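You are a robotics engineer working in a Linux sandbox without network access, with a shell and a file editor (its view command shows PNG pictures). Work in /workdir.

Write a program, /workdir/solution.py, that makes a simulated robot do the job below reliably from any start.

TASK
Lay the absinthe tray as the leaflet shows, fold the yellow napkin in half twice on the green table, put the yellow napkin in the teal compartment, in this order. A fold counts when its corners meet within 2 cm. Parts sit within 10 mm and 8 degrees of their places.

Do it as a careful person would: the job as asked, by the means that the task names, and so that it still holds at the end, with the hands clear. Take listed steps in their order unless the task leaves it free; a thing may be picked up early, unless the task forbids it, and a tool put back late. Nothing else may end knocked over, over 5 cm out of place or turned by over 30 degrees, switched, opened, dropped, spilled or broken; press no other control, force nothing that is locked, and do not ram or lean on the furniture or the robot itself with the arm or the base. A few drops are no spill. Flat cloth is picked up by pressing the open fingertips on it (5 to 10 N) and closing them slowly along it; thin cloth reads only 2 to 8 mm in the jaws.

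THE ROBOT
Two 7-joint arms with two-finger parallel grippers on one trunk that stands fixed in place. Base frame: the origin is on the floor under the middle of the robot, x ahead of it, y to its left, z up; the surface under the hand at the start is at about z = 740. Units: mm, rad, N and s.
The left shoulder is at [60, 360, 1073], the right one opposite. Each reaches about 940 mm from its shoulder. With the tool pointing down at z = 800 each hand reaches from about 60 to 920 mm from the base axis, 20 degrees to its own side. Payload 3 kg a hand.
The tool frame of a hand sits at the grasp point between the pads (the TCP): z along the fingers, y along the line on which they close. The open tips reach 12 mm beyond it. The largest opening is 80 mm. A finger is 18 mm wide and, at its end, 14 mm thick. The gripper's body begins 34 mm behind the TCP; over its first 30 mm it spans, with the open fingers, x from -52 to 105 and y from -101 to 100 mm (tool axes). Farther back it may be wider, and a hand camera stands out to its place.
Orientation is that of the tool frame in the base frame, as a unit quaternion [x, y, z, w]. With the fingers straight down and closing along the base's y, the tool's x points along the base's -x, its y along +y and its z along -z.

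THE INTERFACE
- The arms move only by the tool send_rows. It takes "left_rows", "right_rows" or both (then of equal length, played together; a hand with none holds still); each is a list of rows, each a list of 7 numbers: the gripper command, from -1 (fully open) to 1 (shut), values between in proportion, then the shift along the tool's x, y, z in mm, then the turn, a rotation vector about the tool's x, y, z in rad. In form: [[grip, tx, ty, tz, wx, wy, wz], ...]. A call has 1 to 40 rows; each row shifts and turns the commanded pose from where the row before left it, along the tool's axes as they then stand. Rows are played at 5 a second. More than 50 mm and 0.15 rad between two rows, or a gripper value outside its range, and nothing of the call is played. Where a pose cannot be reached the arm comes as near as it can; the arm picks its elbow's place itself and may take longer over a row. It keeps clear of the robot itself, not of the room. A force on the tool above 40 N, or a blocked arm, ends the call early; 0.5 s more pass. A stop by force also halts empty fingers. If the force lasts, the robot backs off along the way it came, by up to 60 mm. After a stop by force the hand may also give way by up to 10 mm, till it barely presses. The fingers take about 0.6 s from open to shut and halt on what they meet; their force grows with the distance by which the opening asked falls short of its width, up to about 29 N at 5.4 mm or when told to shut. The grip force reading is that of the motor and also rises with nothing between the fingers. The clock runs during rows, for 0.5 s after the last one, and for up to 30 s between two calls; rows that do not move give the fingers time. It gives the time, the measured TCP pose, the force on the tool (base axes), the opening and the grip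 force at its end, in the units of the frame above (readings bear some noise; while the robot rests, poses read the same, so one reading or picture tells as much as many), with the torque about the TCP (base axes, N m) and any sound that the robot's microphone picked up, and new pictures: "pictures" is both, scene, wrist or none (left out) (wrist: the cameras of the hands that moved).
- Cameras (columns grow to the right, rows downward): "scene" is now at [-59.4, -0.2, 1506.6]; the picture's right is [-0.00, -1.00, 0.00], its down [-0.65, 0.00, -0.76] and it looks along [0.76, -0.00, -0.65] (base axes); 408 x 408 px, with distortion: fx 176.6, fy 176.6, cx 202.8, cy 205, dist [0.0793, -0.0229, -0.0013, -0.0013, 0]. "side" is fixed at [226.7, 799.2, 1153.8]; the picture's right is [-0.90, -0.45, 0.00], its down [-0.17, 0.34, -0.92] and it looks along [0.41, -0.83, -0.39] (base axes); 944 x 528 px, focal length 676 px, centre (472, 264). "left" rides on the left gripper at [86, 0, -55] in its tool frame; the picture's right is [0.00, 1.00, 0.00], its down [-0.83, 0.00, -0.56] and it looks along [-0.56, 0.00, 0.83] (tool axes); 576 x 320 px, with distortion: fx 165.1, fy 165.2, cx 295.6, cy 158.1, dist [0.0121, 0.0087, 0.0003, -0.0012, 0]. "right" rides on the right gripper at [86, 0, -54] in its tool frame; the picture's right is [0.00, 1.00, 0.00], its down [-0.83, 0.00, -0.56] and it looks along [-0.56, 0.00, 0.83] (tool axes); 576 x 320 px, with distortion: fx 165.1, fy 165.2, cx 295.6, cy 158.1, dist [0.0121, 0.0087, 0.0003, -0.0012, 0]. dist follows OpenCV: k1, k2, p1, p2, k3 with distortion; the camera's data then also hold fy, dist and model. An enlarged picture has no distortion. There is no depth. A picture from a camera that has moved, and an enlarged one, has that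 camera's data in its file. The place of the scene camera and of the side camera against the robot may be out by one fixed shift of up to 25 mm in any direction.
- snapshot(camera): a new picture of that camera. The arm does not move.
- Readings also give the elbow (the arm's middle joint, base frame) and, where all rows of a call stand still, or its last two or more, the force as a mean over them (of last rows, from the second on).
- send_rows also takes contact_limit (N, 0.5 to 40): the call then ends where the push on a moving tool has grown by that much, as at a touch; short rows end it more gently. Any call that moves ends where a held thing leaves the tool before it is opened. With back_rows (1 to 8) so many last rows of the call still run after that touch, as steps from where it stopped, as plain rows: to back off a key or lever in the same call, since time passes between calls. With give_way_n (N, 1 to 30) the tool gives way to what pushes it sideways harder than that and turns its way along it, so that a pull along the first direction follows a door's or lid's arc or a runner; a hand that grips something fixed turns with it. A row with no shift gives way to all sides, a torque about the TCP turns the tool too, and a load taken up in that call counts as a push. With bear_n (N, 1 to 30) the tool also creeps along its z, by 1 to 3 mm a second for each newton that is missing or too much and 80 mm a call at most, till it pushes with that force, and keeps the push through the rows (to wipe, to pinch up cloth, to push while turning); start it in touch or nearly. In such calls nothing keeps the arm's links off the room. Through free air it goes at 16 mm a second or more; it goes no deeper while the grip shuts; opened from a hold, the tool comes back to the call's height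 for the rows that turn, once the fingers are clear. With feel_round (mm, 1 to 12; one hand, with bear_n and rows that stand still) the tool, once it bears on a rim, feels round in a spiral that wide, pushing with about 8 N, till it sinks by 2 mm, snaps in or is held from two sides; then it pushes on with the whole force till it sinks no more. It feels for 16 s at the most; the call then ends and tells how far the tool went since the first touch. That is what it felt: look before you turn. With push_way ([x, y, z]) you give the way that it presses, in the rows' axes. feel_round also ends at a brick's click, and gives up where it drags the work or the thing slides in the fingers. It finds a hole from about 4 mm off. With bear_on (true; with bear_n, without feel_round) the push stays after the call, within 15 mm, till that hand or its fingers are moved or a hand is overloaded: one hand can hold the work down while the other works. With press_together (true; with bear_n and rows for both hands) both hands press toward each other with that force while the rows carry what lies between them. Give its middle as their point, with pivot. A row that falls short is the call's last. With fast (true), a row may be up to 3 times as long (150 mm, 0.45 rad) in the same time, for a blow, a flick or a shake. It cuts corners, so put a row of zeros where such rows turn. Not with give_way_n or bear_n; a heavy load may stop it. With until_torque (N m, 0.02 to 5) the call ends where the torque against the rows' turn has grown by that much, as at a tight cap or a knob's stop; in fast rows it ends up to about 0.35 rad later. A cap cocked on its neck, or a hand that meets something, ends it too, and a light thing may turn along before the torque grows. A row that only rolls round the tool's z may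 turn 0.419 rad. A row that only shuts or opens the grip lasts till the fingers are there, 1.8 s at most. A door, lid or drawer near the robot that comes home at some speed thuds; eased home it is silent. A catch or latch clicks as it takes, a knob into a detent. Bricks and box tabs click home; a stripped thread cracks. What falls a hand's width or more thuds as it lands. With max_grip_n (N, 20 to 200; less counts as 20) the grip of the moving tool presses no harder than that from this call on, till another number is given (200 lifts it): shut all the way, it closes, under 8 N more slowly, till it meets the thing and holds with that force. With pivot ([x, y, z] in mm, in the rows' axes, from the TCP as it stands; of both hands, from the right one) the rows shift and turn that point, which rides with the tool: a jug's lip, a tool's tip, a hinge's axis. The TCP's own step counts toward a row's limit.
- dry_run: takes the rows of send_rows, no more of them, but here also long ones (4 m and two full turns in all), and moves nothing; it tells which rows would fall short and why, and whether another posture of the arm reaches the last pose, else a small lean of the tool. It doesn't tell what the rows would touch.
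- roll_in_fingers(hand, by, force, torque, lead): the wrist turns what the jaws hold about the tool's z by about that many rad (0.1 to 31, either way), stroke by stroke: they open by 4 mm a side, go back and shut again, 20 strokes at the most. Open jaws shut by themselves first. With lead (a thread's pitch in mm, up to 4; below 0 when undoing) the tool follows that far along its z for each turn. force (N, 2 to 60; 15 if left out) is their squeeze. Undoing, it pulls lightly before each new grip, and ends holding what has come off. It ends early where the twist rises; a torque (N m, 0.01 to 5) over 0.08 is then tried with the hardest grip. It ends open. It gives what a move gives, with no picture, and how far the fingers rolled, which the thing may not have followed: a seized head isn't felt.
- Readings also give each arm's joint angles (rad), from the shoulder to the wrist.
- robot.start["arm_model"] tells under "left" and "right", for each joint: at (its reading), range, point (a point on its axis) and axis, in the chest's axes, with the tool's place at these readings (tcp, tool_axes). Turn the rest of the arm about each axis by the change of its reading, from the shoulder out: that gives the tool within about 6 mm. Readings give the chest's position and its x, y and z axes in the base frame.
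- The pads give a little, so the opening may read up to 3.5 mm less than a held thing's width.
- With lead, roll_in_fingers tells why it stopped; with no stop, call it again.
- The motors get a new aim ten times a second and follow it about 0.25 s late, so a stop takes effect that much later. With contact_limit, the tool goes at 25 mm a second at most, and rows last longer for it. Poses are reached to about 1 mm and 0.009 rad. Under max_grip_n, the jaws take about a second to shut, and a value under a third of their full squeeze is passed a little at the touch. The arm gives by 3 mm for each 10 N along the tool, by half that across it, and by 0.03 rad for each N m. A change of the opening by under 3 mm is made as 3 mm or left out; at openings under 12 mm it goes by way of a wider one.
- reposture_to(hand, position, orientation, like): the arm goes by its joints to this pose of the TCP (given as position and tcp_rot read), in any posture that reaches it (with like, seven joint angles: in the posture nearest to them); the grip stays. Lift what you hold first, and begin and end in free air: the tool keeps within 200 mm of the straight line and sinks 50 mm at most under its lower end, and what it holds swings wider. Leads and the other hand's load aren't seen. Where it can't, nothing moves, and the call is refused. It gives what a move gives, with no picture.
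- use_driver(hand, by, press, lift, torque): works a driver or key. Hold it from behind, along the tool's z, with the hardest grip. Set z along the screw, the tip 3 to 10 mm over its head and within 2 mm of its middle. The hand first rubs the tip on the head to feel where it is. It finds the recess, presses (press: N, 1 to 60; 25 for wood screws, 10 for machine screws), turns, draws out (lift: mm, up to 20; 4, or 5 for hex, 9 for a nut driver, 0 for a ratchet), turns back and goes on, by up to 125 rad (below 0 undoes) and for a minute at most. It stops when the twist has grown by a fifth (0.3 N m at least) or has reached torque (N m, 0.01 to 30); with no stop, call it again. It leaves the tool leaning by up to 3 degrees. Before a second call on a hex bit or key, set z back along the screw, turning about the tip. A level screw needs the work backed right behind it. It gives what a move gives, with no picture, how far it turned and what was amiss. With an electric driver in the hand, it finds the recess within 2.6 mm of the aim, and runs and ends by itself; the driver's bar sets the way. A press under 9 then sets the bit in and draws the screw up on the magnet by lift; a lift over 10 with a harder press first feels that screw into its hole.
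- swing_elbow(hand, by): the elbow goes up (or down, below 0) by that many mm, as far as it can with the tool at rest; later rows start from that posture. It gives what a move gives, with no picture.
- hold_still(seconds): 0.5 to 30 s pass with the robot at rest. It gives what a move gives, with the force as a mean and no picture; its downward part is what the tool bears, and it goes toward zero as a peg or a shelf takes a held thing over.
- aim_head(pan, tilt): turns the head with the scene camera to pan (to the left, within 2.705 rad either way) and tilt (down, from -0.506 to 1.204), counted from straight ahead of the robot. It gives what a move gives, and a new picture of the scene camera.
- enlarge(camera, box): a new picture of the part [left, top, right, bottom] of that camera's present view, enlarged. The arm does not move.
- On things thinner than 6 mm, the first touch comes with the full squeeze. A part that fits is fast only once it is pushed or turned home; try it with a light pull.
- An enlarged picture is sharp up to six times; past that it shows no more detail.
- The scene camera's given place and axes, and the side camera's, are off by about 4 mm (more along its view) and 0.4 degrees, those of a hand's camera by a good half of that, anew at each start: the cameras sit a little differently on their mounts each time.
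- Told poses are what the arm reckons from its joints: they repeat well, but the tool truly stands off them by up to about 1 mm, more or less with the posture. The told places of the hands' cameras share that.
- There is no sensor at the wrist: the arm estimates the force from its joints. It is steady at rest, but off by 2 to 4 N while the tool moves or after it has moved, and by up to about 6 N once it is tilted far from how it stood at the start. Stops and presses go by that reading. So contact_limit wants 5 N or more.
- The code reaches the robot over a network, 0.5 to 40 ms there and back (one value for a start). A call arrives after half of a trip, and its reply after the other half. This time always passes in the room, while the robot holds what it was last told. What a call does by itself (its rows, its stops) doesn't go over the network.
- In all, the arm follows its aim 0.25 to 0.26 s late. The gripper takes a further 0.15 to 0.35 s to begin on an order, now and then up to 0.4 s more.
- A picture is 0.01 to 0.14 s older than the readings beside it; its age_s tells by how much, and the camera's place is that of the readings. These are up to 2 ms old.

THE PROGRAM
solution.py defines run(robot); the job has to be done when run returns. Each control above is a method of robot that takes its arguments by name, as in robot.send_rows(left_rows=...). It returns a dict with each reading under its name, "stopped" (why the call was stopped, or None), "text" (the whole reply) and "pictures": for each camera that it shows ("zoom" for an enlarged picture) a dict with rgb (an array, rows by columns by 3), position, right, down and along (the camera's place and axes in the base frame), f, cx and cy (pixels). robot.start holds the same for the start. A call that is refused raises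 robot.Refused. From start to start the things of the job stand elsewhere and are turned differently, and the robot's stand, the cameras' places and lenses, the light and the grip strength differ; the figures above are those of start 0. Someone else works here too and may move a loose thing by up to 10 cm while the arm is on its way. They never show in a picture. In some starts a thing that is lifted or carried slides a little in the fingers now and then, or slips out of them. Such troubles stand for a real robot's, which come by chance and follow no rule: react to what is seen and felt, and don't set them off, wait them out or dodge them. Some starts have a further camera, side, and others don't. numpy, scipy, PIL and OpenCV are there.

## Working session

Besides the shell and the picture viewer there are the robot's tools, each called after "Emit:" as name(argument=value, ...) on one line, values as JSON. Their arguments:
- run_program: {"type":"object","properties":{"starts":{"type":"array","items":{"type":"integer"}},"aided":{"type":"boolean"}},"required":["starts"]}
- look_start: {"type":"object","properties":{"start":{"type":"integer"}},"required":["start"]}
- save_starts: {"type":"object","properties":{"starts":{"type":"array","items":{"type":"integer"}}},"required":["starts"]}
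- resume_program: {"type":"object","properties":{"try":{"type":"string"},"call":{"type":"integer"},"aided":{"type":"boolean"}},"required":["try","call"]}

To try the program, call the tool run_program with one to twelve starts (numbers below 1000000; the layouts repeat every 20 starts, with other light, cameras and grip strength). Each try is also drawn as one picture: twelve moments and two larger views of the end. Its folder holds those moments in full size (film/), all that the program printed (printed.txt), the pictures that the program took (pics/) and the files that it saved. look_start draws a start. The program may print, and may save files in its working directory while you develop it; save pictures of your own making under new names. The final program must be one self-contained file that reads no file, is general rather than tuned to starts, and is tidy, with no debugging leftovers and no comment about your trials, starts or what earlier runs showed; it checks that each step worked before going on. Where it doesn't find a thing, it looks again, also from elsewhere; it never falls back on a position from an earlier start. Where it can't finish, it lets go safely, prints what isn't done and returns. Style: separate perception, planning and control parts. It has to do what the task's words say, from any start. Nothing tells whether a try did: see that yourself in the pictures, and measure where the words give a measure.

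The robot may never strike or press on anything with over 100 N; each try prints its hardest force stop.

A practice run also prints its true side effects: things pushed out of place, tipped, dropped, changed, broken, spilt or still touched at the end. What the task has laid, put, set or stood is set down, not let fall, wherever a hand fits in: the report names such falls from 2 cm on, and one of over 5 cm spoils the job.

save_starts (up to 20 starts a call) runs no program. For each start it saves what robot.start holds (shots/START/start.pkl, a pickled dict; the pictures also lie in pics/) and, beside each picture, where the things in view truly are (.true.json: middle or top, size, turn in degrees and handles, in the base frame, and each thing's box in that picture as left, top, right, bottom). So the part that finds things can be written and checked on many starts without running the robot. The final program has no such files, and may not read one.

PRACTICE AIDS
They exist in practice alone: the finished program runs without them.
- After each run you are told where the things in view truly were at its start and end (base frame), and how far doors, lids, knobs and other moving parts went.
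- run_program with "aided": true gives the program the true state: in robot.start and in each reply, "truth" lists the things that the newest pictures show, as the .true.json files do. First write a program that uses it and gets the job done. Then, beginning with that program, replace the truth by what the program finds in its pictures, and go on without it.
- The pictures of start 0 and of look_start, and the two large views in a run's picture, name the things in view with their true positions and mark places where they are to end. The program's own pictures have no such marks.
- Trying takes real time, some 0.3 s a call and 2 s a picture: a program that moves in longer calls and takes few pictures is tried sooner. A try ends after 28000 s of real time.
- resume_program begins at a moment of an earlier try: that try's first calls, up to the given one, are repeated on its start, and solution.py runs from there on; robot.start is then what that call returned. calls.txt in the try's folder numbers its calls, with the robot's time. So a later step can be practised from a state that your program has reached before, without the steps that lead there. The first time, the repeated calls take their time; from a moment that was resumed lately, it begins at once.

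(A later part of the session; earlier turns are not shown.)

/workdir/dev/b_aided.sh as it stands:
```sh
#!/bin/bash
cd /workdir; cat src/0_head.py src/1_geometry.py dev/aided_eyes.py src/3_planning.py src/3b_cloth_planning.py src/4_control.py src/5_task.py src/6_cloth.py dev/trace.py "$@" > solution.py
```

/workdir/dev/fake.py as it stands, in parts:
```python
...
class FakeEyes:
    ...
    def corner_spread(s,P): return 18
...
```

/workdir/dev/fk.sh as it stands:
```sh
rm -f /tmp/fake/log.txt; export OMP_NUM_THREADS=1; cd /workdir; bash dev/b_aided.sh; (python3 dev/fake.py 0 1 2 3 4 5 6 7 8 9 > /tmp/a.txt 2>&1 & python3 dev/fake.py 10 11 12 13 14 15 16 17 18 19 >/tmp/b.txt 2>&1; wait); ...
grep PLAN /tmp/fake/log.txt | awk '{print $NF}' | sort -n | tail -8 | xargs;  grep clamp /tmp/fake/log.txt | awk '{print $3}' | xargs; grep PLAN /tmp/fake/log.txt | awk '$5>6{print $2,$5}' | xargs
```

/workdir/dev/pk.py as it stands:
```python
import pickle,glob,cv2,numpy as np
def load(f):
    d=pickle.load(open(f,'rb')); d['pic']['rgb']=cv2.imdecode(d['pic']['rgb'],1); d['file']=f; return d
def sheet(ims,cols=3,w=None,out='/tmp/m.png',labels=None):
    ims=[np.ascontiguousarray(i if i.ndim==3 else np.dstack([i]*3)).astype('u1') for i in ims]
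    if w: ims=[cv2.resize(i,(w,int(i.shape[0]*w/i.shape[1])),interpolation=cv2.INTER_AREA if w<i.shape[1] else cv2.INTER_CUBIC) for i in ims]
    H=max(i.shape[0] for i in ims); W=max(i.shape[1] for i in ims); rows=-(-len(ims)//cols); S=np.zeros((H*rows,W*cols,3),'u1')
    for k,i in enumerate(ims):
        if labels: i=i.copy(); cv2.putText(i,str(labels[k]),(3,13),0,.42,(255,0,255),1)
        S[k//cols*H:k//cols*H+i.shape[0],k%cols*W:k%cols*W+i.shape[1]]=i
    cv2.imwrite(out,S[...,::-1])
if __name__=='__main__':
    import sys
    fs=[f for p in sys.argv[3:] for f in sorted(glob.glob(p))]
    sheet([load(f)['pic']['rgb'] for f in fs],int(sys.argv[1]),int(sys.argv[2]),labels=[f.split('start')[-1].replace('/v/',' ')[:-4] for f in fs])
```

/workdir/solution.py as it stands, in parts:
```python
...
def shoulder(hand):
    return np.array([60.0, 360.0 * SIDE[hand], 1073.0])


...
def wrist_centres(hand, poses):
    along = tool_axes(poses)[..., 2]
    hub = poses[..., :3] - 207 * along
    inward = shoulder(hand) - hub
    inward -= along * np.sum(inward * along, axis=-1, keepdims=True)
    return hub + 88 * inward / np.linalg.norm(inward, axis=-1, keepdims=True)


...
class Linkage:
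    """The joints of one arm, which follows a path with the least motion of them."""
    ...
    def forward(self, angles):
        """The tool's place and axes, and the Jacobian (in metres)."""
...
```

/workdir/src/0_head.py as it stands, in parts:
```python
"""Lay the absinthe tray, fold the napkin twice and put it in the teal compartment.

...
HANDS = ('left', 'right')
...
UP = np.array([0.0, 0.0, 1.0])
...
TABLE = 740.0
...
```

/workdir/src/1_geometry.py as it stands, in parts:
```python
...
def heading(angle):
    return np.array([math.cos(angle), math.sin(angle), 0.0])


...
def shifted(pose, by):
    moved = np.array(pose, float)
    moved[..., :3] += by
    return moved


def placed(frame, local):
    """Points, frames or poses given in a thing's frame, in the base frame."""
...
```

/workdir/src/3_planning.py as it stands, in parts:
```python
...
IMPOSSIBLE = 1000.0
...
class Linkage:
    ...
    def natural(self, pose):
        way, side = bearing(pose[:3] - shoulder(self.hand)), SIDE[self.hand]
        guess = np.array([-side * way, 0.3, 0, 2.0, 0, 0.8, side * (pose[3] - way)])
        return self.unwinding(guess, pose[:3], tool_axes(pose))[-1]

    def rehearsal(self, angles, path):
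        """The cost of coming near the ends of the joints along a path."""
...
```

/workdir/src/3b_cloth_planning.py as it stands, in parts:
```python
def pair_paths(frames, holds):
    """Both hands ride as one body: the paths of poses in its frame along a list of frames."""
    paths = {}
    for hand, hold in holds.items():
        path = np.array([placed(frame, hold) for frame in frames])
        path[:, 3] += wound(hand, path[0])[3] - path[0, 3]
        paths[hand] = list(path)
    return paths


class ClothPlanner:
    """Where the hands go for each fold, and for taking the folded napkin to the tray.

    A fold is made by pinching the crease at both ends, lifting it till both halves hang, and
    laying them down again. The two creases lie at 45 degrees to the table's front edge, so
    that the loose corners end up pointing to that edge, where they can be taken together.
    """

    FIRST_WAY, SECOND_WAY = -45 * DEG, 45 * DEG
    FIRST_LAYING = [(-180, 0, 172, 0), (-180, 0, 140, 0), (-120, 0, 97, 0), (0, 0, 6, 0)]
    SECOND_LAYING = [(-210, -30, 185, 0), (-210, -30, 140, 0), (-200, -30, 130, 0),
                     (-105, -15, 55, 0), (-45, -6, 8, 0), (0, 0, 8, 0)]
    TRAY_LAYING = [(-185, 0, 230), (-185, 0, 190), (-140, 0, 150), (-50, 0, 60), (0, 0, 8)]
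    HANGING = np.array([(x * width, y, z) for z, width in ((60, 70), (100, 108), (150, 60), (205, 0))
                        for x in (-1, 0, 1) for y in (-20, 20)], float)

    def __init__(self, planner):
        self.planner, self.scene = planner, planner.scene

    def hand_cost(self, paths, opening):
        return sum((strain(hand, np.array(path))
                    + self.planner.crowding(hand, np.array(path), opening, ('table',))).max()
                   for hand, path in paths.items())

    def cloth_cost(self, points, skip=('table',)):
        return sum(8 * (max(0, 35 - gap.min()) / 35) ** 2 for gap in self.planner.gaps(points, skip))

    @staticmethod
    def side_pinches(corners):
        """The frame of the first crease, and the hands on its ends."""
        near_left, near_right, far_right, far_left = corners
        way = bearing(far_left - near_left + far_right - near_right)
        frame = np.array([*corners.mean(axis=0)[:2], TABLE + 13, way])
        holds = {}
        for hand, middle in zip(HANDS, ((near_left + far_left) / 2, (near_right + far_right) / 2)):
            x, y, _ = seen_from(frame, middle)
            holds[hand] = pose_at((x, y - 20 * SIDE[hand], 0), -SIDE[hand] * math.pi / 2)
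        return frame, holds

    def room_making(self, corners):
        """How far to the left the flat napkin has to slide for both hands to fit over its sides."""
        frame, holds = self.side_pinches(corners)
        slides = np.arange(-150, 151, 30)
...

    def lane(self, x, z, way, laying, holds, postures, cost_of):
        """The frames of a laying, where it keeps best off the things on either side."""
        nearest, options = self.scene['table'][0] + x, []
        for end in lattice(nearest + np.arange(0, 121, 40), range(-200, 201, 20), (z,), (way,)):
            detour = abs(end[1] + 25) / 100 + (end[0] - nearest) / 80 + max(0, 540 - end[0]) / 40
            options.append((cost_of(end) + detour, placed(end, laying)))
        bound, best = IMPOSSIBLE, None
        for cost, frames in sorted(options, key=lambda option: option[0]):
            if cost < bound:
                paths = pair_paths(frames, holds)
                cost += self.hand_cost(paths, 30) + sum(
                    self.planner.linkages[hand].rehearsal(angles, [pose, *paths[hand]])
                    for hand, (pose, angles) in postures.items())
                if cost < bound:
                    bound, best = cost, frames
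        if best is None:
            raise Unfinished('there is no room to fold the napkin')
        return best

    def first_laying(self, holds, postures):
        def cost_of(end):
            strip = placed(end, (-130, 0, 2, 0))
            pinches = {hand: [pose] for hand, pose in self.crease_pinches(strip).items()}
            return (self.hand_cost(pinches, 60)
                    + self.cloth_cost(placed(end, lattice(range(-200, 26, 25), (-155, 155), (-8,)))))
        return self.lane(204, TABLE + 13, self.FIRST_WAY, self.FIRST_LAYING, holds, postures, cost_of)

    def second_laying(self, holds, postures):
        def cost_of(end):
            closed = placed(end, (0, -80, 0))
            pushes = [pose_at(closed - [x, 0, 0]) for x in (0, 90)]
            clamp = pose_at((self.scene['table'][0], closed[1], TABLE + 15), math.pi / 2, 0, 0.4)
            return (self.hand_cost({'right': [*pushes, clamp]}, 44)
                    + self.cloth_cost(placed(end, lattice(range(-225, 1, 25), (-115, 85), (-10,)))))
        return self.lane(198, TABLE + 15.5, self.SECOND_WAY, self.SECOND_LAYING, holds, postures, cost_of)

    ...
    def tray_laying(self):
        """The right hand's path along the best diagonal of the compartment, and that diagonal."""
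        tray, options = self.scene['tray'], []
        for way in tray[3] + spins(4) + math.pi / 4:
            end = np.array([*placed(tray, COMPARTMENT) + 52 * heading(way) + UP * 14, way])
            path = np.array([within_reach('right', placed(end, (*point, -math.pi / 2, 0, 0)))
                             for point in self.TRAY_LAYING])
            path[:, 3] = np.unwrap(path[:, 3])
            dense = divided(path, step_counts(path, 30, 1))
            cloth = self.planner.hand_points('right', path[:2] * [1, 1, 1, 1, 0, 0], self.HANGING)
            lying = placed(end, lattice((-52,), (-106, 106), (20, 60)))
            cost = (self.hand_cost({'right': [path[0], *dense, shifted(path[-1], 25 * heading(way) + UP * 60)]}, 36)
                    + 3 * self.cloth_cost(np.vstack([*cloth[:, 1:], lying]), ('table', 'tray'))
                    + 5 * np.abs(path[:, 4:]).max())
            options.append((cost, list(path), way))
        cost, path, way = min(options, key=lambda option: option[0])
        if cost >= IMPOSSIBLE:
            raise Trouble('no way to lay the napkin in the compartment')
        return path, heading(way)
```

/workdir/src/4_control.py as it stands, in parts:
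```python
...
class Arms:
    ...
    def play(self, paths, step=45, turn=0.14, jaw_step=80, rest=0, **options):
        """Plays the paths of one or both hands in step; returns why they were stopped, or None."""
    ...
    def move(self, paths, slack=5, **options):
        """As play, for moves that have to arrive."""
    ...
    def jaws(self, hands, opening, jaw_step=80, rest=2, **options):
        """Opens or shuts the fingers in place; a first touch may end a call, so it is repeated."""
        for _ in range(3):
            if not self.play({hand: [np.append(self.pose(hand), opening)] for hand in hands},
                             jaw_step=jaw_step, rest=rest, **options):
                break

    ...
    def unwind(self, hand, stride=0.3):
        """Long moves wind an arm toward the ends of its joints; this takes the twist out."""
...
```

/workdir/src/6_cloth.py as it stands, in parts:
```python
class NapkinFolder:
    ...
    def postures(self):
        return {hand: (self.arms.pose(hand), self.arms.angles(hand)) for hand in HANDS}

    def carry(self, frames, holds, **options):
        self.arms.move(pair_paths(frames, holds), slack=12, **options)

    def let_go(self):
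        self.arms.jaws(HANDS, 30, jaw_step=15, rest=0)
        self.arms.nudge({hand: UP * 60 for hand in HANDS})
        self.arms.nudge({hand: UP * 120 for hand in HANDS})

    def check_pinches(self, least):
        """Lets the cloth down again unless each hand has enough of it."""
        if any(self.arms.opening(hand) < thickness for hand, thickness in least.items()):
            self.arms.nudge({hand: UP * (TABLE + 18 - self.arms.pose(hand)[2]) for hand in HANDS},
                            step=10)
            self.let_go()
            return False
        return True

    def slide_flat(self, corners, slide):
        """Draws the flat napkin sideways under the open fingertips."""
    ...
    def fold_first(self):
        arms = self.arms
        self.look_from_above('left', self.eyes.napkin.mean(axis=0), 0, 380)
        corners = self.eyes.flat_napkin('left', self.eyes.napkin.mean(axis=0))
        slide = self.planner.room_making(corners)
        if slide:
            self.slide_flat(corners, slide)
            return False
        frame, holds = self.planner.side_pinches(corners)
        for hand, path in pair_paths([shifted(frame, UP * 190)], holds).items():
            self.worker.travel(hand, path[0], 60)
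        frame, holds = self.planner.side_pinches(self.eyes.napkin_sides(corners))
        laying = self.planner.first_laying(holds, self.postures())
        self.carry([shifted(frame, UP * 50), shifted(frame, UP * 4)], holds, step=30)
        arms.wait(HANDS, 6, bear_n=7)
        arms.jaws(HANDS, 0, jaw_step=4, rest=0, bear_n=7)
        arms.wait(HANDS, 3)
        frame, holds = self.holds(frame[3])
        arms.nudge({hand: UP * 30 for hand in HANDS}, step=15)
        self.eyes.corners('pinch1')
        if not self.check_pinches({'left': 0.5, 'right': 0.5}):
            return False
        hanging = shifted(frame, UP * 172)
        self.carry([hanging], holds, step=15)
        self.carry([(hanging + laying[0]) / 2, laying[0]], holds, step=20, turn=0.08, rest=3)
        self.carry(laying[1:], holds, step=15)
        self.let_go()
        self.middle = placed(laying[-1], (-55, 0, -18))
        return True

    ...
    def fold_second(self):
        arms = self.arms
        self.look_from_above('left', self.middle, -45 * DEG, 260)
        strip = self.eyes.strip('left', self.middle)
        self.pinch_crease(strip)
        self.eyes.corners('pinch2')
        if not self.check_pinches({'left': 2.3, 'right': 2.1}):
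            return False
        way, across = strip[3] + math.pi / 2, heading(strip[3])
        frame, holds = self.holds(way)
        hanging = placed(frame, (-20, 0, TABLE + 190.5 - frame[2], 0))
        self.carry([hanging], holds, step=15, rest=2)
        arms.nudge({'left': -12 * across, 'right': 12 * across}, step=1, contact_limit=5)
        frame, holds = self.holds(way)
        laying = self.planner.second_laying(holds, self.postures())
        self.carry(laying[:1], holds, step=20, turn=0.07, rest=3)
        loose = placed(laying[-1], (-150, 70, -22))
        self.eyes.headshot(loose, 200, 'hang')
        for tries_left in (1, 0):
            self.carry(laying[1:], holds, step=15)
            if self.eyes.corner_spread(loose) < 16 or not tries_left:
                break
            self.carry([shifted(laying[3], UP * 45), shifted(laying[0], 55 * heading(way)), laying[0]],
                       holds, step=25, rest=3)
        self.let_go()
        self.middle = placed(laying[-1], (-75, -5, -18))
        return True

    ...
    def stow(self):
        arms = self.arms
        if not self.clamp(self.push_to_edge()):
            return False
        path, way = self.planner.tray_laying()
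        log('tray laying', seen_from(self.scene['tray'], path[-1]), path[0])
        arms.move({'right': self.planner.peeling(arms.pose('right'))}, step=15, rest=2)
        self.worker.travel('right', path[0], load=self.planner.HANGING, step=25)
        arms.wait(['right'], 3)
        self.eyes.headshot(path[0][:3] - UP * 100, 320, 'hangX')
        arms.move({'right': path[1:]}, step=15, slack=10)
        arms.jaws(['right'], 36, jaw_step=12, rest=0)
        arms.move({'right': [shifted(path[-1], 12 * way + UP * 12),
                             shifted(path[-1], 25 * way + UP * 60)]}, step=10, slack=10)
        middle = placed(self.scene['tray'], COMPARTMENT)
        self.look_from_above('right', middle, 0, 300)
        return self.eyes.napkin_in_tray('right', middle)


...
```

```bash
cd /workdir && python3 - <<'E'
import re
p='src/3b_cloth_planning.py'; s=open(p).read()
s=s.replace('''    FIRST_LAYING = [(-180, 0, 172, 0), (-180, 0, 140, 0), (-120, 0, 97, 0), (0, 0, 6, 0)]
    SECOND_LAYING = [(-210, -30, 185, 0), (-210, -30, 140, 0), (-200, -30, 130, 0),
                     (-105, -15, 55, 0), (-45, -6, 8, 0), (0, 0, 8, 0)]
''','''    FIRST_LAYING = [(-180, 0, 172, 0), (-180, 0, 150, 0), (-120, 0, 97, 0), (0, 0, 6, 0)]
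''')
s=s.replace('''    def lane(self, x, z, way, laying, holds, postures, cost_of):
        """The frames of a laying, where it keeps best off the things on either side."""''','''    @staticmethod
    def swerving(swerve):
        """The second laying. Its sideways start evens out the sag at the strip's open edges."""
        return [(-210, -swerve, 185, 0), (-210, -swerve, 140, 0), (-200, -swerve, 130, 0),
                (-150, -swerve / 2, 92, 0), (-105, 0, 55, 0), (-45, 0, 8, 0), (0, 0, 8, 0)]

    def lane(self, x, z, way, laying, holds, postures, cost_of):
        """The frame in which a laying keeps best off the things on either side."""''')
s=s.replace('''            options.append((cost_of(end) + detour, placed(end, laying)))
        bound, best = IMPOSSIBLE, None
        for cost, frames in sorted(options, key=lambda option: option[0]):
            if cost < bound:
                paths = pair_paths(frames, holds)''','''            options.append((cost_of(end) + detour, end))
        bound, best = IMPOSSIBLE, None
        for cost, end in sorted(options, key=lambda option: option[0]):
            if cost < bound:
                paths = pair_paths(placed(end, laying), holds)''')
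s=s.replace("bound, best = cost, frames","bound, best = cost, end")
s=s.replace("def first_laying(","def first_lane(").replace("def second_laying(","def second_lane(")
s=s.replace('''        return self.lane(198, TABLE + 15.5, self.SECOND_WAY, self.SECOND_LAYING, holds, postures, cost_of)''','''        laying = self.swerving(30)[:1] + self.swerving(65)
        return self.lane(198, TABLE + 15.5, self.SECOND_WAY, laying, holds, postures, cost_of)''')
s=s.replace("[path[0], *dense, shifted(path[-1], 25 * heading(way) + UP * 60)]}, 36)","[path[0], *dense, shifted(path[-1], UP * 60)]}, 50)")
s=s.replace('''            options.append((cost, list(path), way))
        cost, path, way = min(''','''            options.append((cost, list(path)))
        cost, path = min(''').replace("        return path, heading(way)","        return path").replace("compartment, and that diagonal.","compartment.")
open(p,'w').write(s)
p='src/6_cloth.py'; s=open(p).read()
s=s.replace("laying = self.planner.first_laying(holds, self.postures())","laying = placed(self.planner.first_lane(holds, self.postures()), self.planner.FIRST_LAYING)")
s=s.replace('''        self.carry(laying[1:], holds, step=15)
        self.let_go()
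        self.middle = placed(laying[-1], (-55''','''        self.carry(laying[1:], holds, step=48)
        self.let_go()
        self.middle = placed(laying[-1], (-55''')
a=s.index("        laying = self.planner.second_laying"); b=s.index("        return True\n\n    def push_to_edge")
s=s[:a]+'''        end = self.planner.second_lane(holds, self.postures())
        for attempt, swerve in enumerate((30, 50, 65, 40, 65, 55, 30, 60)):
            laying = placed(end, self.planner.swerving(swerve))
            if attempt:
                lifting = placed(end, [(-105, -15, 100, 0), (-155, -swerve, 185, 0)])
                self.carry([*lifting, laying[0]], holds, step=25, rest=3)
            else:
                self.carry(laying[:1], holds, step=20, turn=0.07, rest=3)
            self.carry(laying[1:], holds, step=15)
            if self.eyes.corner_spread(placed(end, (-150, 70, -14))) < 12 + attempt:
                break
        self.let_go()
        self.middle = placed(end, (-75, -5, -10))
'''+s[b:]
s=s.replace("path, way = self.planner.tray_laying()","path = self.planner.tray_laying()")
s=s.replace('''        arms.jaws(['right'], 36, jaw_step=12, rest=0)
        arms.move({'right': [shifted(path[-1], 12 * way + UP * 12),
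                             shifted(path[-1], 25 * way + UP * 60)]}, step=10, slack=10)
''','''        arms.play({'right': [np.append(path[-1], 76)]}, rest=4)
        arms.move({'right': [shifted(path[-1], UP * 60)]}, step=10, slack=10)
''')
open(p,'w').write(s)
E
bash dev/fk.sh
```

```text
Traceback (most recent call last):
  File "/workdir/dev/fake.py", line 73, in <module>
    r=Fake(k); t=time.time(); solution._run(r); out={}
                              ~~~~~~~~~~~~~^^^
  File "/workdir/solution.py", line 1227, in run
    worker.persist('the napkin is not folded', folder.fold_first, 5)
    ~~~~~~~~~~~~~~^^^^^^^^^^^^^^^^^^^^^^^^^^^^^^^^^^^^^^^^^^^^^^^^^^
  File "/workdir/dev/fake.py", line 69, in persist
    def persist(self,what,step,tries): self.arms.robot.tag=what[4:].replace(' is not','').replace(' is folded only once','2')[:10]; _p(self,what,step,min(tries,4))
                                                                                                                                    ~~^^^^^^^^^^^^^^^^^^^^^^^^^^^^^
  File "/workdir/solution.py", line 921, in persist
    if step():
       ~~~~^^
  File "/workdir/solution.py", line 1093, in fold_first
    laying = placed(self.planner.first_lane(holds, self.postures()), self.planner.FIRST_LAYING)
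                    ~~~~~~~~~~~~~~~~~~~~~~~^^^^^^^^^^^^^^^^^^^^^^^^
  File "/workdir/solution.py", line 703, in first_lane
    return self.lane(204, TABLE + 13, self.FIRST_WAY, self.FIRST_LAYING, holds, postures, cost_of)
           ~~~~~~~~~^^^^^^^^^^^^^^^^^^^^^^^^^^^^^^^^^^^^^^^^^^^^^^^^^^^^^^^^^^^^^^^^^^^^^^^^^^^^^^
  File "/workdir/solution.py", line 1256, in _tlane
    import time; t = time.process_time(); r = _lane(self, *a); log('LANE F', self.scene['table'][0], r[-1][:2], 'cpu %.1f' % (time.process_time() - t)); return r
                                                                                                     ~~~~~^^^^
IndexError: invalid index to scalar variable.
Traceback (most recent call last):
  File "/workdir/dev/fake.py", line 73, in <module>
    r=Fake(k); t=time.time(); solution._run(r); out={}
                              ~~~~~~~~~~~~~^^^
  File "/workdir/solution.py", line 1227, in run
    worker.persist('the napkin is not folded', folder.fold_first, 5)
    ~~~~~~~~~~~~~~^^^^^^^^^^^^^^^^^^^^^^^^^^^^^^^^^^^^^^^^^^^^^^^^^^
  File "/workdir/dev/fake.py", line 69, in persist
    def persist(self,what,step,tries): self.arms.robot.tag=what[4:].replace(' is not','').replace(' is folded only once','2')[:10]; _p(self,what,step,min(tries,4))
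                                                                                                                                    ~~^^^^^^^^^^^^^^^^^^^^^^^^^^^^^
  File "/workdir/solution.py", line 921, in persist
    if step():
       ~~~~^^
  File "/workdir/solution.py", line 1093, in fold_first
    laying = placed(self.planner.first_lane(holds, self.postures()), self.planner.FIRST_LAYING)
                    ~~~~~~~~~~~~~~~~~~~~~~~^^^^^^^^^^^^^^^^^^^^^^^^
  File "/workdir/solution.py", line 703, in first_lane
    return self.lane(204, TABLE + 13, self.FIRST_WAY, self.FIRST_LAYING, holds, postures, cost_of)
           ~~~~~~~~~^^^^^^^^^^^^^^^^^^^^^^^^^^^^^^^^^^^^^^^^^^^^^^^^^^^^^^^^^^^^^^^^^^^^^^^^^^^^^^
  File "/workdir/solution.py", line 1256, in _tlane
    import time; t = time.process_time(); r = _lane(self, *a); log('LANE F', self.scene['table'][0], r[-1][:2], 'cpu %.1f' % (time.process_time() - t)); return r
                                                                                                     ~~~~~^^^^
IndexError: invalid index to scalar variable.
0.1 0.1 0.1 0.2 0.2 0.2 0.2 0.2

saucer 6.1
```

```bash
cd /workdir && ls -d runs/059* && ls runs/059_start220/v 2>/dev/null | xargs; ls runs/059*/v | grep -c pkl; python3 dev/pk.py 3 620 "$(ls -d runs/059* | head -1)/v/00[0-5]_survey.pkl"
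```

```text
runs/059_start241
runs/059_start242
runs/059_start243
runs/059_start245
runs/059_start246
runs/059_start247
runs/059_start249
runs/059_start250
runs/059_start251
runs/059_start252
runs/059_start257
runs/059_start259

852
```

```bash
cd /workdir && sed -i 's/r\[-1\]\[:2\], .cpu/r[:2], '"'"'cpu/' dev/trace.py && bash dev/fk.sh; ls runs/059_start241/v | xargs
```

```text
0 calls 163 rows 2173 rep 13 dev 7  j1/3/5 max [1.3  1.29 1.55] 4s
   SHORT napkin2 left [-1.93 -0.33  2.86  2.56  1.27  0.04 -1.08] [391.07  58.43 810.5 ]
   SHORT napkin2 left [-1.94 -0.32  2.86  2.56  1.27  0.03 -1.08] [391.07  58.43 810.5 ]
Not done: the napkin is folded only once
1 calls 224 rows 3146 rep 23 dev 6 napkin2:0.00(l3) j1/3/5 max [2.49 2.86 1.72] 6s
2 calls 137 rows 1992 rep 12 dev 7  j1/3/5 max [1.76 1.46 1.4 ] 3s
3 calls 151 rows 2161 rep 21 dev 6 saucer_l:0.37(r4) spoon_la:0.29(l7) j1/3/5 max [2.01 1.44 1.77] 5s
4 calls 177 rows 2304 rep 9 dev 5 cube_lai:0.37(r2) j1/3/5 max [1.08 0.94 1.76] 6s
5 calls 150 rows 2069 rep 17 dev 6  j1/3/5 max [1.49 1.15 1.38] 3s
6 calls 151 rows 2140 rep 18 dev 6  j1/3/5 max [1.37 1.33 1.48] 5s
7 calls 145 rows 2008 rep 11 dev 7 saucer_l:0.38(r4) napkin2:0.29(l3) napkin_i:0.24(l1) j1/3/5 max [2.62 2.57 1.68] 3s
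8 calls 177 rows 2337 rep 8 dev 4  j1/3/5 max [1.08 0.75 1.82] 6s
9 calls 158 rows 2163 rep 11 dev 4  j1/3/5 max [1.07 1.42 1.79] 6s
   SHORT napkin2 left [ 1.77  0.69 -1.12  2.21 -1.95 -0.58  2.08] [351.68 -12.17 855.5 ]
   SHORT napkin2 left [ 1.81  0.69 -1.18  2.2  -1.98 -0.58  2.08] [366.63 -10.61 867.71]
Not done: the napkin is folded only once
10 calls 137 rows 1681 rep 14 dev 5 napkin_f:0.34(r4) napkin2:0.00(l7) j1/3/5 max [1.94 1.69 2.3 ] 4s
11 calls 178 rows 2361 rep 14 dev 6 cube_lai:0.35(r2) j1/3/5 max [1.43 0.78 1.84] 6s
   SHORT napkin2 left [-1.89 -0.38  2.86  2.5   1.19  0.03 -0.95] [388.15  25.5  802.67]
   SHORT napkin2 left [-1.9  -0.38  2.86  2.5   1.19  0.03 -0.95] [388.15  25.5  802.67]
Not done: the napkin is folded only once
12 calls 198 rows 3408 rep 28 dev 6 carafe_l:0.26(r4) saucer_l:0.31(r4) spoon_la:0.37(r2) napkin_f:0.34(r4) napkin2:0.00(l3) j1/3/5 max [1.9  2.86 1.58] 6s
13 calls 165 rows 2224 rep 21 dev 5 saucer_l:0.36(r4) spoon_la:0.34(l7) j1/3/5 max [1.83 1.45 1.79] 6s
14 calls 150 rows 2116 rep 19 dev 5 carafe_l:0.40(r2) j1/3/5 max [1.61 1.23 1.75] 3s
15 calls 163 rows 2215 rep 9 dev 5 cube_lai:0.36(r2) j1/3/5 max [1.01 0.72 1.83] 5s
   SHORT napkin in  right [ 0.18 -0.79 -0.23  3.04 -0.22  0.88  1.25] [ 330.73 -360.99  963.33]
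   SHORT napkin in  right [-0.19 -0.8   0.25  3.04  0.23  0.88  0.93] [ 330.73 -360.99  963.33]
Not done: the napkin is not in the compartment
16 calls 173 rows 2401 rep 18 dev 7 napkin_i:0.20(r4) j1/3/5 max [2.52 2.42 1.65] 4s
17 calls 149 rows 2053 rep 17 dev 8 napkin2:0.21(l3) j1/3/5 max [2.22 2.65 1.48] 5s
18 calls 164 rows 2196 rep 21 dev 7 spoon_la:0.33(l4) j1/3/5 max [1.15 1.51 1.78] 5s
19 calls 157 rows 2109 rep 13 dev 5  j1/3/5 max [1.34 1.22 1.48] 4s
1.4 1.7 1.8 1.9 1.9 2.1 2.1 2.2
32 32 32 32 32 32 32 32 32 32 32 32 32 32 32 32 32 32 32
saucer 6.1 cube 17.8 spoon 9.5 spoon 6.1 carafe 9.7 cube 12.1 cube 10.1 cube 7.8 saucer 6.1 cube 7.6
000_survey.pkl 001_survey.pkl 002_survey.pkl 003_survey.pkl 004_survey.pkl 005_survey.pkl 006_head.pkl 007_find_carafe.pkl 008_find_carafe.pkl 009_hover_carafe.pkl 010_down_carafe.pkl 011_find_carafe.pkl 012_find_carafe.pkl 013_find_carafe.pkl 014_hover_carafe.pkl 015_down_carafe.pkl 016_find_carafe.pkl 017_find_saucer.pkl 018_find_saucer.pkl 019_survey.pkl 020_survey.pkl 021_survey.pkl 022_survey.pkl 023_survey.pkl 024_survey.pkl 025_find_saucer.pkl 026_find_saucer.pkl 027_survey.pkl 028_survey.pkl 029_survey.pkl 030_survey.pkl 031_survey.pkl 032_survey.pkl 033_find_saucer.pkl 034_find_saucer.pkl 035_survey.pkl 036_survey.pkl 037_survey.pkl 038_survey.pkl 039_survey.pkl 040_survey.pkl 041_find_saucer.pkl 042_find_saucer.pkl 043_hover_saucer.pkl 044_down_saucer.pkl 045_find_saucer.pkl 046_find_glass.pkl 047_find_glass.pkl 048_hover_glass.pkl 049_down_glass.pkl 050_find_glass.pkl 051_find_spoon.pkl 052_find_spoon.pkl 053_hover_spoon.pkl 054_down_spoon.pkl 055_find_spoon.pkl 056_find_spoon.pkl 057_find_spoon.pkl 058_hover_spoon.pkl 059_down_spoon.pkl 060_find_spoon.pkl 061_find_cube.pkl 062_find_cube.pkl 063_hover_cube.pkl 064_down_cube.pkl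 065_find_cube.pkl 066_find_cube.pkl 067_find_cube.pkl 068_hover_cube.pkl 069_down_cube.pkl 070_find_cube.pkl 071_flat.pkl 072_side.pkl 073_side.pkl 074_strip.pkl 075_hang.pkl 076_held.pkl 077_held.pkl 078_folded.pkl 079_push.pkl 080_push.pkl 081_push.pkl 082_over.pkl 083_hangX.pkl 084_end.pkl
```

View /tmp/m.png

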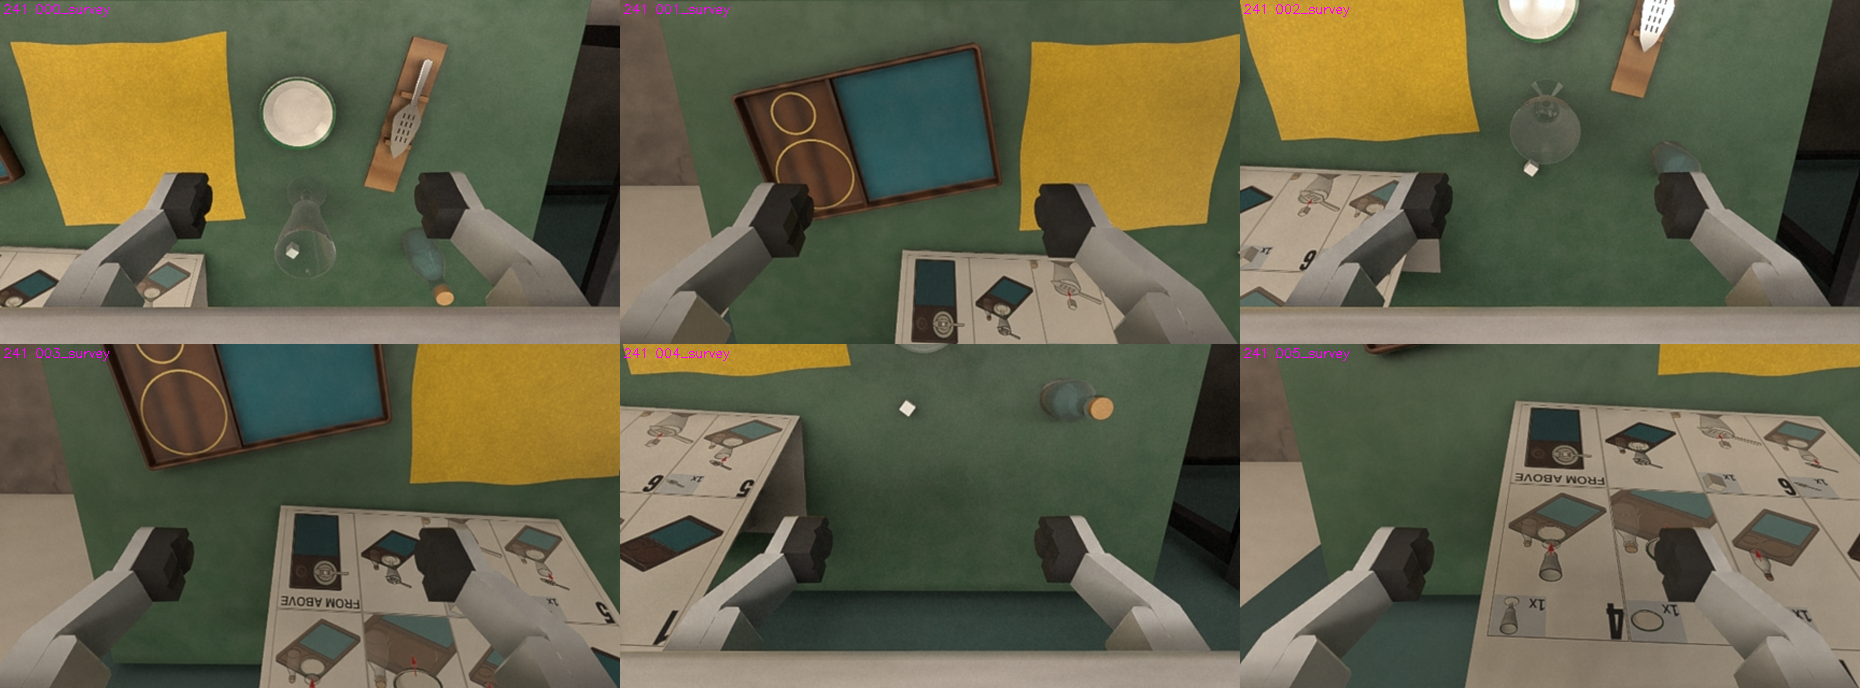

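```bash
cd /workdir && python3 - <<'E'
p='src/6_cloth.py'; s=open(p).read()
s=s.replace('''                self.carry([*lifting, laying[0]], holds, step=25, rest=3)
''','''                self.carry([*lifting, laying[0]], holds, step=25, rest=3)
                for hand in HANDS:
                    arms.unwind(hand, stride=0.15)
''')
open(p,'w').write(s)
p='src/3b_cloth_planning.py'; s=open(p).read()
s=s.replace('''        tray, options = self.scene['tray'], []
''','''        tray, linkage, options = self.scene['tray'], self.planner.linkages['right'], []
''')
s=s.replace('''                    + 5 * np.abs(path[:, 4:]).max())''','''                    + linkage.rehearsal(linkage.natural(path[0]), path)
                    + 5 * np.abs(path[:, 4:]).max())''')
open(p,'w').write(s)
E
bash dev/fk.sh; python3 -c "
import pickle;d=pickle.load(open('shots/0/start.pkl','rb'));print(d['arm_model']['left']['range'],d['arm_model']['right']['range'])"
```

```text
0 calls 163 rows 2171 rep 18 dev 7  j1/3/5 max [1.19 0.77 1.6 ] 4s
1 calls 177 rows 2280 rep 30 dev 5 napkin2:0.37(l6) napkin_i:0.40(l4) j1/3/5 max [1.08 1.31 1.69] 5s
2 calls 137 rows 1995 rep 15 dev 7  j1/3/5 max [1.76 1.46 1.4 ] 3s
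3 calls 151 rows 2166 rep 26 dev 6 saucer_l:0.37(r4) spoon_la:0.29(l7) j1/3/5 max [2.01 1.44 1.77] 6s
4 calls 177 rows 2301 rep 13 dev 5 cube_lai:0.37(r2) j1/3/5 max [1.08 0.63 1.76] 6s
5 calls 150 rows 2072 rep 21 dev 6  j1/3/5 max [1.33 0.81 1.58] 3s
6 calls 151 rows 2139 rep 19 dev 6  j1/3/5 max [1.37 1.33 1.48] 5s
7 calls 145 rows 2003 rep 21 dev 7 saucer_l:0.38(r4) j1/3/5 max [1.41 0.81 1.49] 3s
8 calls 177 rows 2333 rep 9 dev 4  j1/3/5 max [1.08 0.64 1.82] 6s
9 calls 158 rows 2167 rep 14 dev 4  j1/3/5 max [1.07 0.57 1.79] 6s
10 calls 151 rows 2099 rep 33 dev 5 napkin_f:0.34(r4) napkin2:0.35(r4) napkin_i:0.34(l4) j1/3/5 max [1.54 0.95 1.88] 4s
11 calls 178 rows 2361 rep 15 dev 6 cube_lai:0.35(r2) j1/3/5 max [1.   0.63 1.83] 6s
12 calls 137 rows 1984 rep 38 dev 5 carafe_l:0.26(r4) saucer_l:0.31(r4) spoon_la:0.37(r2) napkin_f:0.34(r4) napkin2:0.35(r4) napkin_i:0.21(r7) j1/3/5 max [1.21 1.11 1.81] 4s
13 calls 165 rows 2220 rep 24 dev 5 saucer_l:0.36(r4) spoon_la:0.34(l7) j1/3/5 max [1.83 1.45 1.79] 6s
14 calls 150 rows 2116 rep 23 dev 5 carafe_l:0.40(r2) j1/3/5 max [1.61 1.23 1.75] 3s
15 calls 163 rows 2214 rep 10 dev 5 cube_lai:0.36(r2) j1/3/5 max [1.01 0.6  1.83] 6s
   SHORT napkin in  right [ 0.09 -0.78 -0.12  3.04 -0.11  0.87  1.18] [ 330.73 -360.99  963.33]
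   SHORT napkin in  right [ 0.09 -0.78 -0.12  3.04 -0.11  0.87  1.18] [ 330.73 -360.99  963.33]
Not done: the napkin is not in the compartment
16 calls 173 rows 2392 rep 28 dev 7 napkin_i:0.20(r4) j1/3/5 max [1.44 0.78 1.66] 5s
17 calls 149 rows 2057 rep 24 dev 7  j1/3/5 max [1.38 0.85 1.29] 5s
18 calls 164 rows 2203 rep 27 dev 7 spoon_la:0.33(l4) j1/3/5 max [1.15 0.76 1.78] 5s
19 calls 157 rows 2107 rep 17 dev 5  j1/3/5 max [1.34 0.8  1.48] 3s
1.5 1.7 1.9 1.9 1.9 2.1 2.1 2.2
32 32 32 32 32 32 32 32 32 32 32 32 32 32 32 32 32 32 32 32 32 32
saucer 6.1 cube 17.8 spoon 9.5 spoon 6.1 carafe 9.7 cube 12.1 cube 10.1 cube 7.8 saucer 6.1 cube 7.6
[[-2.86234, 2.86234], [-1.72788, 1.72788], [-2.86234, 2.86234], [0.10472, 3.03687], [-2.86234, 2.86234], [-0.57596, 3.12414], [-3.64774, 2.07694]] [[-2.86234, 2.86234], [-1.72788, 1.72788], [-2.86234, 2.86234], [0.10472, 3.03687], [-2.86234, 2.86234], [-0.57596, 3.12414], [-3.64774, 2.07694]]
```

```bash
cd /workdir && for n in carafe saucer glass spoon cube; do grep -h "held $n hover" runs/059*/log.txt | cut -c1-120 | awk '{print $2,$4,$5,$6,$7,$8,$9,$10,$11,$12,$13,$14}'; done; python3 - <<'E'
import sys,pickle; sys.path.insert(0,'/workdir')
from solution import *
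st=pickle.load(open('shots/0/start.pkl','rb')); L=Linkage('right',st)
for q4 in (3.037,2.95,2.85,2.7):
    x,R,_=L.forward(np.array([0,-.5,0,q4,0,.9,0.]))
    a=Rotation.from_matrix(R)*Rotation.from_euler('y',math.pi); p=np.r_[x,a.as_euler('ZYX')*[1,-1,-1]]
    print(q4,np.linalg.norm(wrist_centres('right',p)-shoulder('right')))
E
```

```text
carafe [-0.2,0.3,37.9] yaw -90 tilt 0 foot 774.0 open 27.0 z 866.9
carafe [0.5,1.,37.3] yaw 105 tilt 1 foot 783.0 open 27.5 z 874.3
carafe [10.6,-2.,41.9] yaw -153 tilt 2 foot 775.0 open 27.3 z 874.1
carafe [11.6,-0.7,34.7] yaw 105 tilt 0 foot 785.0 open 27.5 z 875.6
carafe [0.,-0.1,38.8] yaw -30 tilt 0 foot 775.0 open 27.0 z 867.8
carafe [0.6,1.,37.3] yaw -180 tilt 1 foot 781.0 open 27.3 z 873.3
carafe [0.2,1.1,39.2] yaw -93 tilt 0 foot 780.0 open 26.9 z 873.2
carafe [15.4,-1.,37.3] yaw -88 tilt 1 foot 777.0 open 27.2 z 872.3
carafe [5.4,0.1,37.4] yaw -119 tilt 2 foot 778.0 open 26.9 z 870.8
carafe [0.7,0.3,37.5] yaw 90 tilt 1 foot 782.0 open 27.1 z 874.5
carafe [6.5,-0.2,37.1] yaw -90 tilt 1 foot 778.0 open 27.5 z 869.7
carafe [13.2,0.2,35.] yaw 120 tilt 1 foot 778.0 open 27.5 z 869.4
carafe [5.1,0.5,37.4] yaw 179 tilt 0 foot 781.0 open 27.4 z 873.7
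carafe [0.1,-0.1,36.7] yaw 105 tilt 0 foot 783.0 open 27.5 z 874.7
carafe [0.2,-0.1,38.8] yaw -135 tilt 0 foot 775.0 open 26.9 z 867.8
carafe [0.6,0.3,38.1] yaw 60 tilt 0 foot 781.0 open 26.9 z 873.1
saucer [-0.6,-27.4,53.] yaw 152 tilt 15 foot 769.0 open 3.2 z 823.7
saucer [-1.6,-27.,52.5] yaw 153 tilt 16 foot 768.0 open 3.1 z 823.7
saucer [-0.,-28.3,51.8] yaw 180 tilt 14 foot 777.0 open 2.7 z 824.3
saucer [0.2,-28.9,51.7] yaw -180 tilt 13 foot 781.0 open 2.7 z 826.7
saucer [-0.2,-27.7,50.3] yaw 180 tilt 15 foot 780.0 open 2.7 z 826.4
saucer [-0.,-26.9,53.] yaw -16 tilt 16 foot 774.0 open 3.8 z 827.2
saucer [-1.4,-27.1,52.8] yaw 161 tilt 16 foot 775.0 open 3.4 z 826.7
saucer [-0.4,-27.2,52.6] yaw 165 tilt 16 foot 773.0 open 4.0 z 826.4
saucer [-0.3,-28.7,51.5] yaw 179 tilt 15 foot 779.0 open 2.9 z 825.7
saucer [0.6,-27.5,53.8] yaw 166 tilt 16 foot 772.0 open 3.8 z 825.2
saucer [0.8,-27.5,53.6] yaw -122 tilt 16 foot 771.0 open 3.7 z 826.1
glass [17.6,0.4,52.2] yaw 136 tilt 0 foot 784.0 open 70.8 z 902.1
glass [0.8,-0.1,54.7] yaw 104 tilt 0 foot 785.0 open 70.2 z 903.7
glass [17.7,-1.4,50.9] yaw 15 tilt 1 foot 787.0 open 70.3 z 904.9
glass [9.4,-0.2,54.8] yaw -105 tilt 0 foot 785.0 open 70.8 z 903.6
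glass [0.9,-0.1,54.3] yaw 59 tilt 0 foot 788.0 open 72.7 z 905.3
glass [-0.3,-0.1,54.4] yaw 91 tilt 0 foot 774.0 open 72.7 z 892.4
glass [1.,-0.1,55.3] yaw -75 tilt 1 foot 788.0 open 70.1 z 907.3
glass [9.4,0.,53.2] yaw 121 tilt 0 foot 775.0 open 72.3 z 893.0
glass [9.1,-0.,54.1] yaw -29 tilt 0 foot 787.0 open 72.8 z 904.9
glass [-0.1,-0.8,54.5] yaw -45 tilt 0 foot 787.0 open 69.9 z 905.5
glass [18.8,0.3,51.3] yaw 105 tilt 0 foot 783.0 open 71.1 z 900.6
spoon [-39.6,0.4,6.9] yaw -180 tilt 0 foot 780.0 open 9.0 z 789.8
spoon [40.9,0.9,12.7] yaw -0 tilt 0 foot 911.0 open 9.0 z 925.7
spoon [38.8,0.2,18.] yaw 0 tilt 8 foot 897.0 open 9.1 z 928.0
spoon [40.2,-0.4,12.1] yaw 0 tilt 0 foot 911.0 open 9.0 z 925.0
spoon [40.1,0.2,7.2] yaw -0 tilt 0 foot 914.0 open 9.3 z 923.2
spoon [-38.2,-0.7,11.] yaw 180 tilt 4 foot 903.0 open 8.9 z 921.8
spoon [38.9,-0.1,7.6] yaw -0 tilt 0 foot 912.0 open 9.2 z 921.5
spoon [40.4,0.5,8.6] yaw -0 tilt 2 foot 777.0 open 9.1 z 789.8
spoon [36.7,-0.2,24.1] yaw -0 tilt 5 foot 899.0 open 9.0 z 925.5
spoon [-40.,-0.9,7.8] yaw 180 tilt 0 foot 781.0 open 9.2 z 790.9
spoon [19.5,0.3,10.3] yaw -0 tilt 4 foot 910.0 open 8.1 z 927.6
spoon [-39.3,-0.4,19.4] yaw -180 tilt 0 foot 914.0 open 8.9 z 928.2
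spoon [-38.9,0.2,13.] yaw 180 tilt 0 foot 913.0 open 9.2 z 922.1
cube [0.,-0.1,7.2] yaw 180 tilt 0 foot 774.0 open 15.4 z 789.2
cube [-0.2,-0.,7.7] yaw 0 tilt 0 foot 913.0 open 15.4 z 928.7
cube [1.,-0.3,9.5] yaw 90 tilt 0 foot 913.0 open 15.3 z 930.5
cube [1.7,-0.4,9.3] yaw -180 tilt 0 foot 913.0 open 15.3 z 931.3
cube [-0.9,-0.3,9.6] yaw 180 tilt 0 foot 914.0 open 15.3 z 931.3
cube [-0.1,1.,6.6] yaw -180 tilt 1 foot 916.0 open 15.4 z 930.6
cube [-1.1,1.4,5.9] yaw -90 tilt 0 foot 915.0 open 15.3 z 928.9
cube [-2.8,0.1,9.5] yaw 90 tilt 0 foot 915.0 open 15.4 z 932.7
cube [-0.1,0.,6.9] yaw -90 tilt 0 foot 916.0 open 15.3 z 930.9
cube [2.3,0.3,9.8] yaw 90 tilt 0 foot 914.0 open 15.3 z 932.0
3.037 212.43717567083013
2.95 240.8424891839347
2.85 273.30301178699267
2.7 321.18711408634084
```

```bash
cd /workdir && python3 dev/pk.py 4 470 'runs/059_start241/v/00[789]*' 'runs/059_start241/v/011*' 'runs/059_start241/v/04[1235-8]*' 'runs/059_start241/v/05[0-35]*' 'runs/059_start241/v/06[5-8]*' 'runs/059_start241/v/070*'
```

```text
(no output)
```

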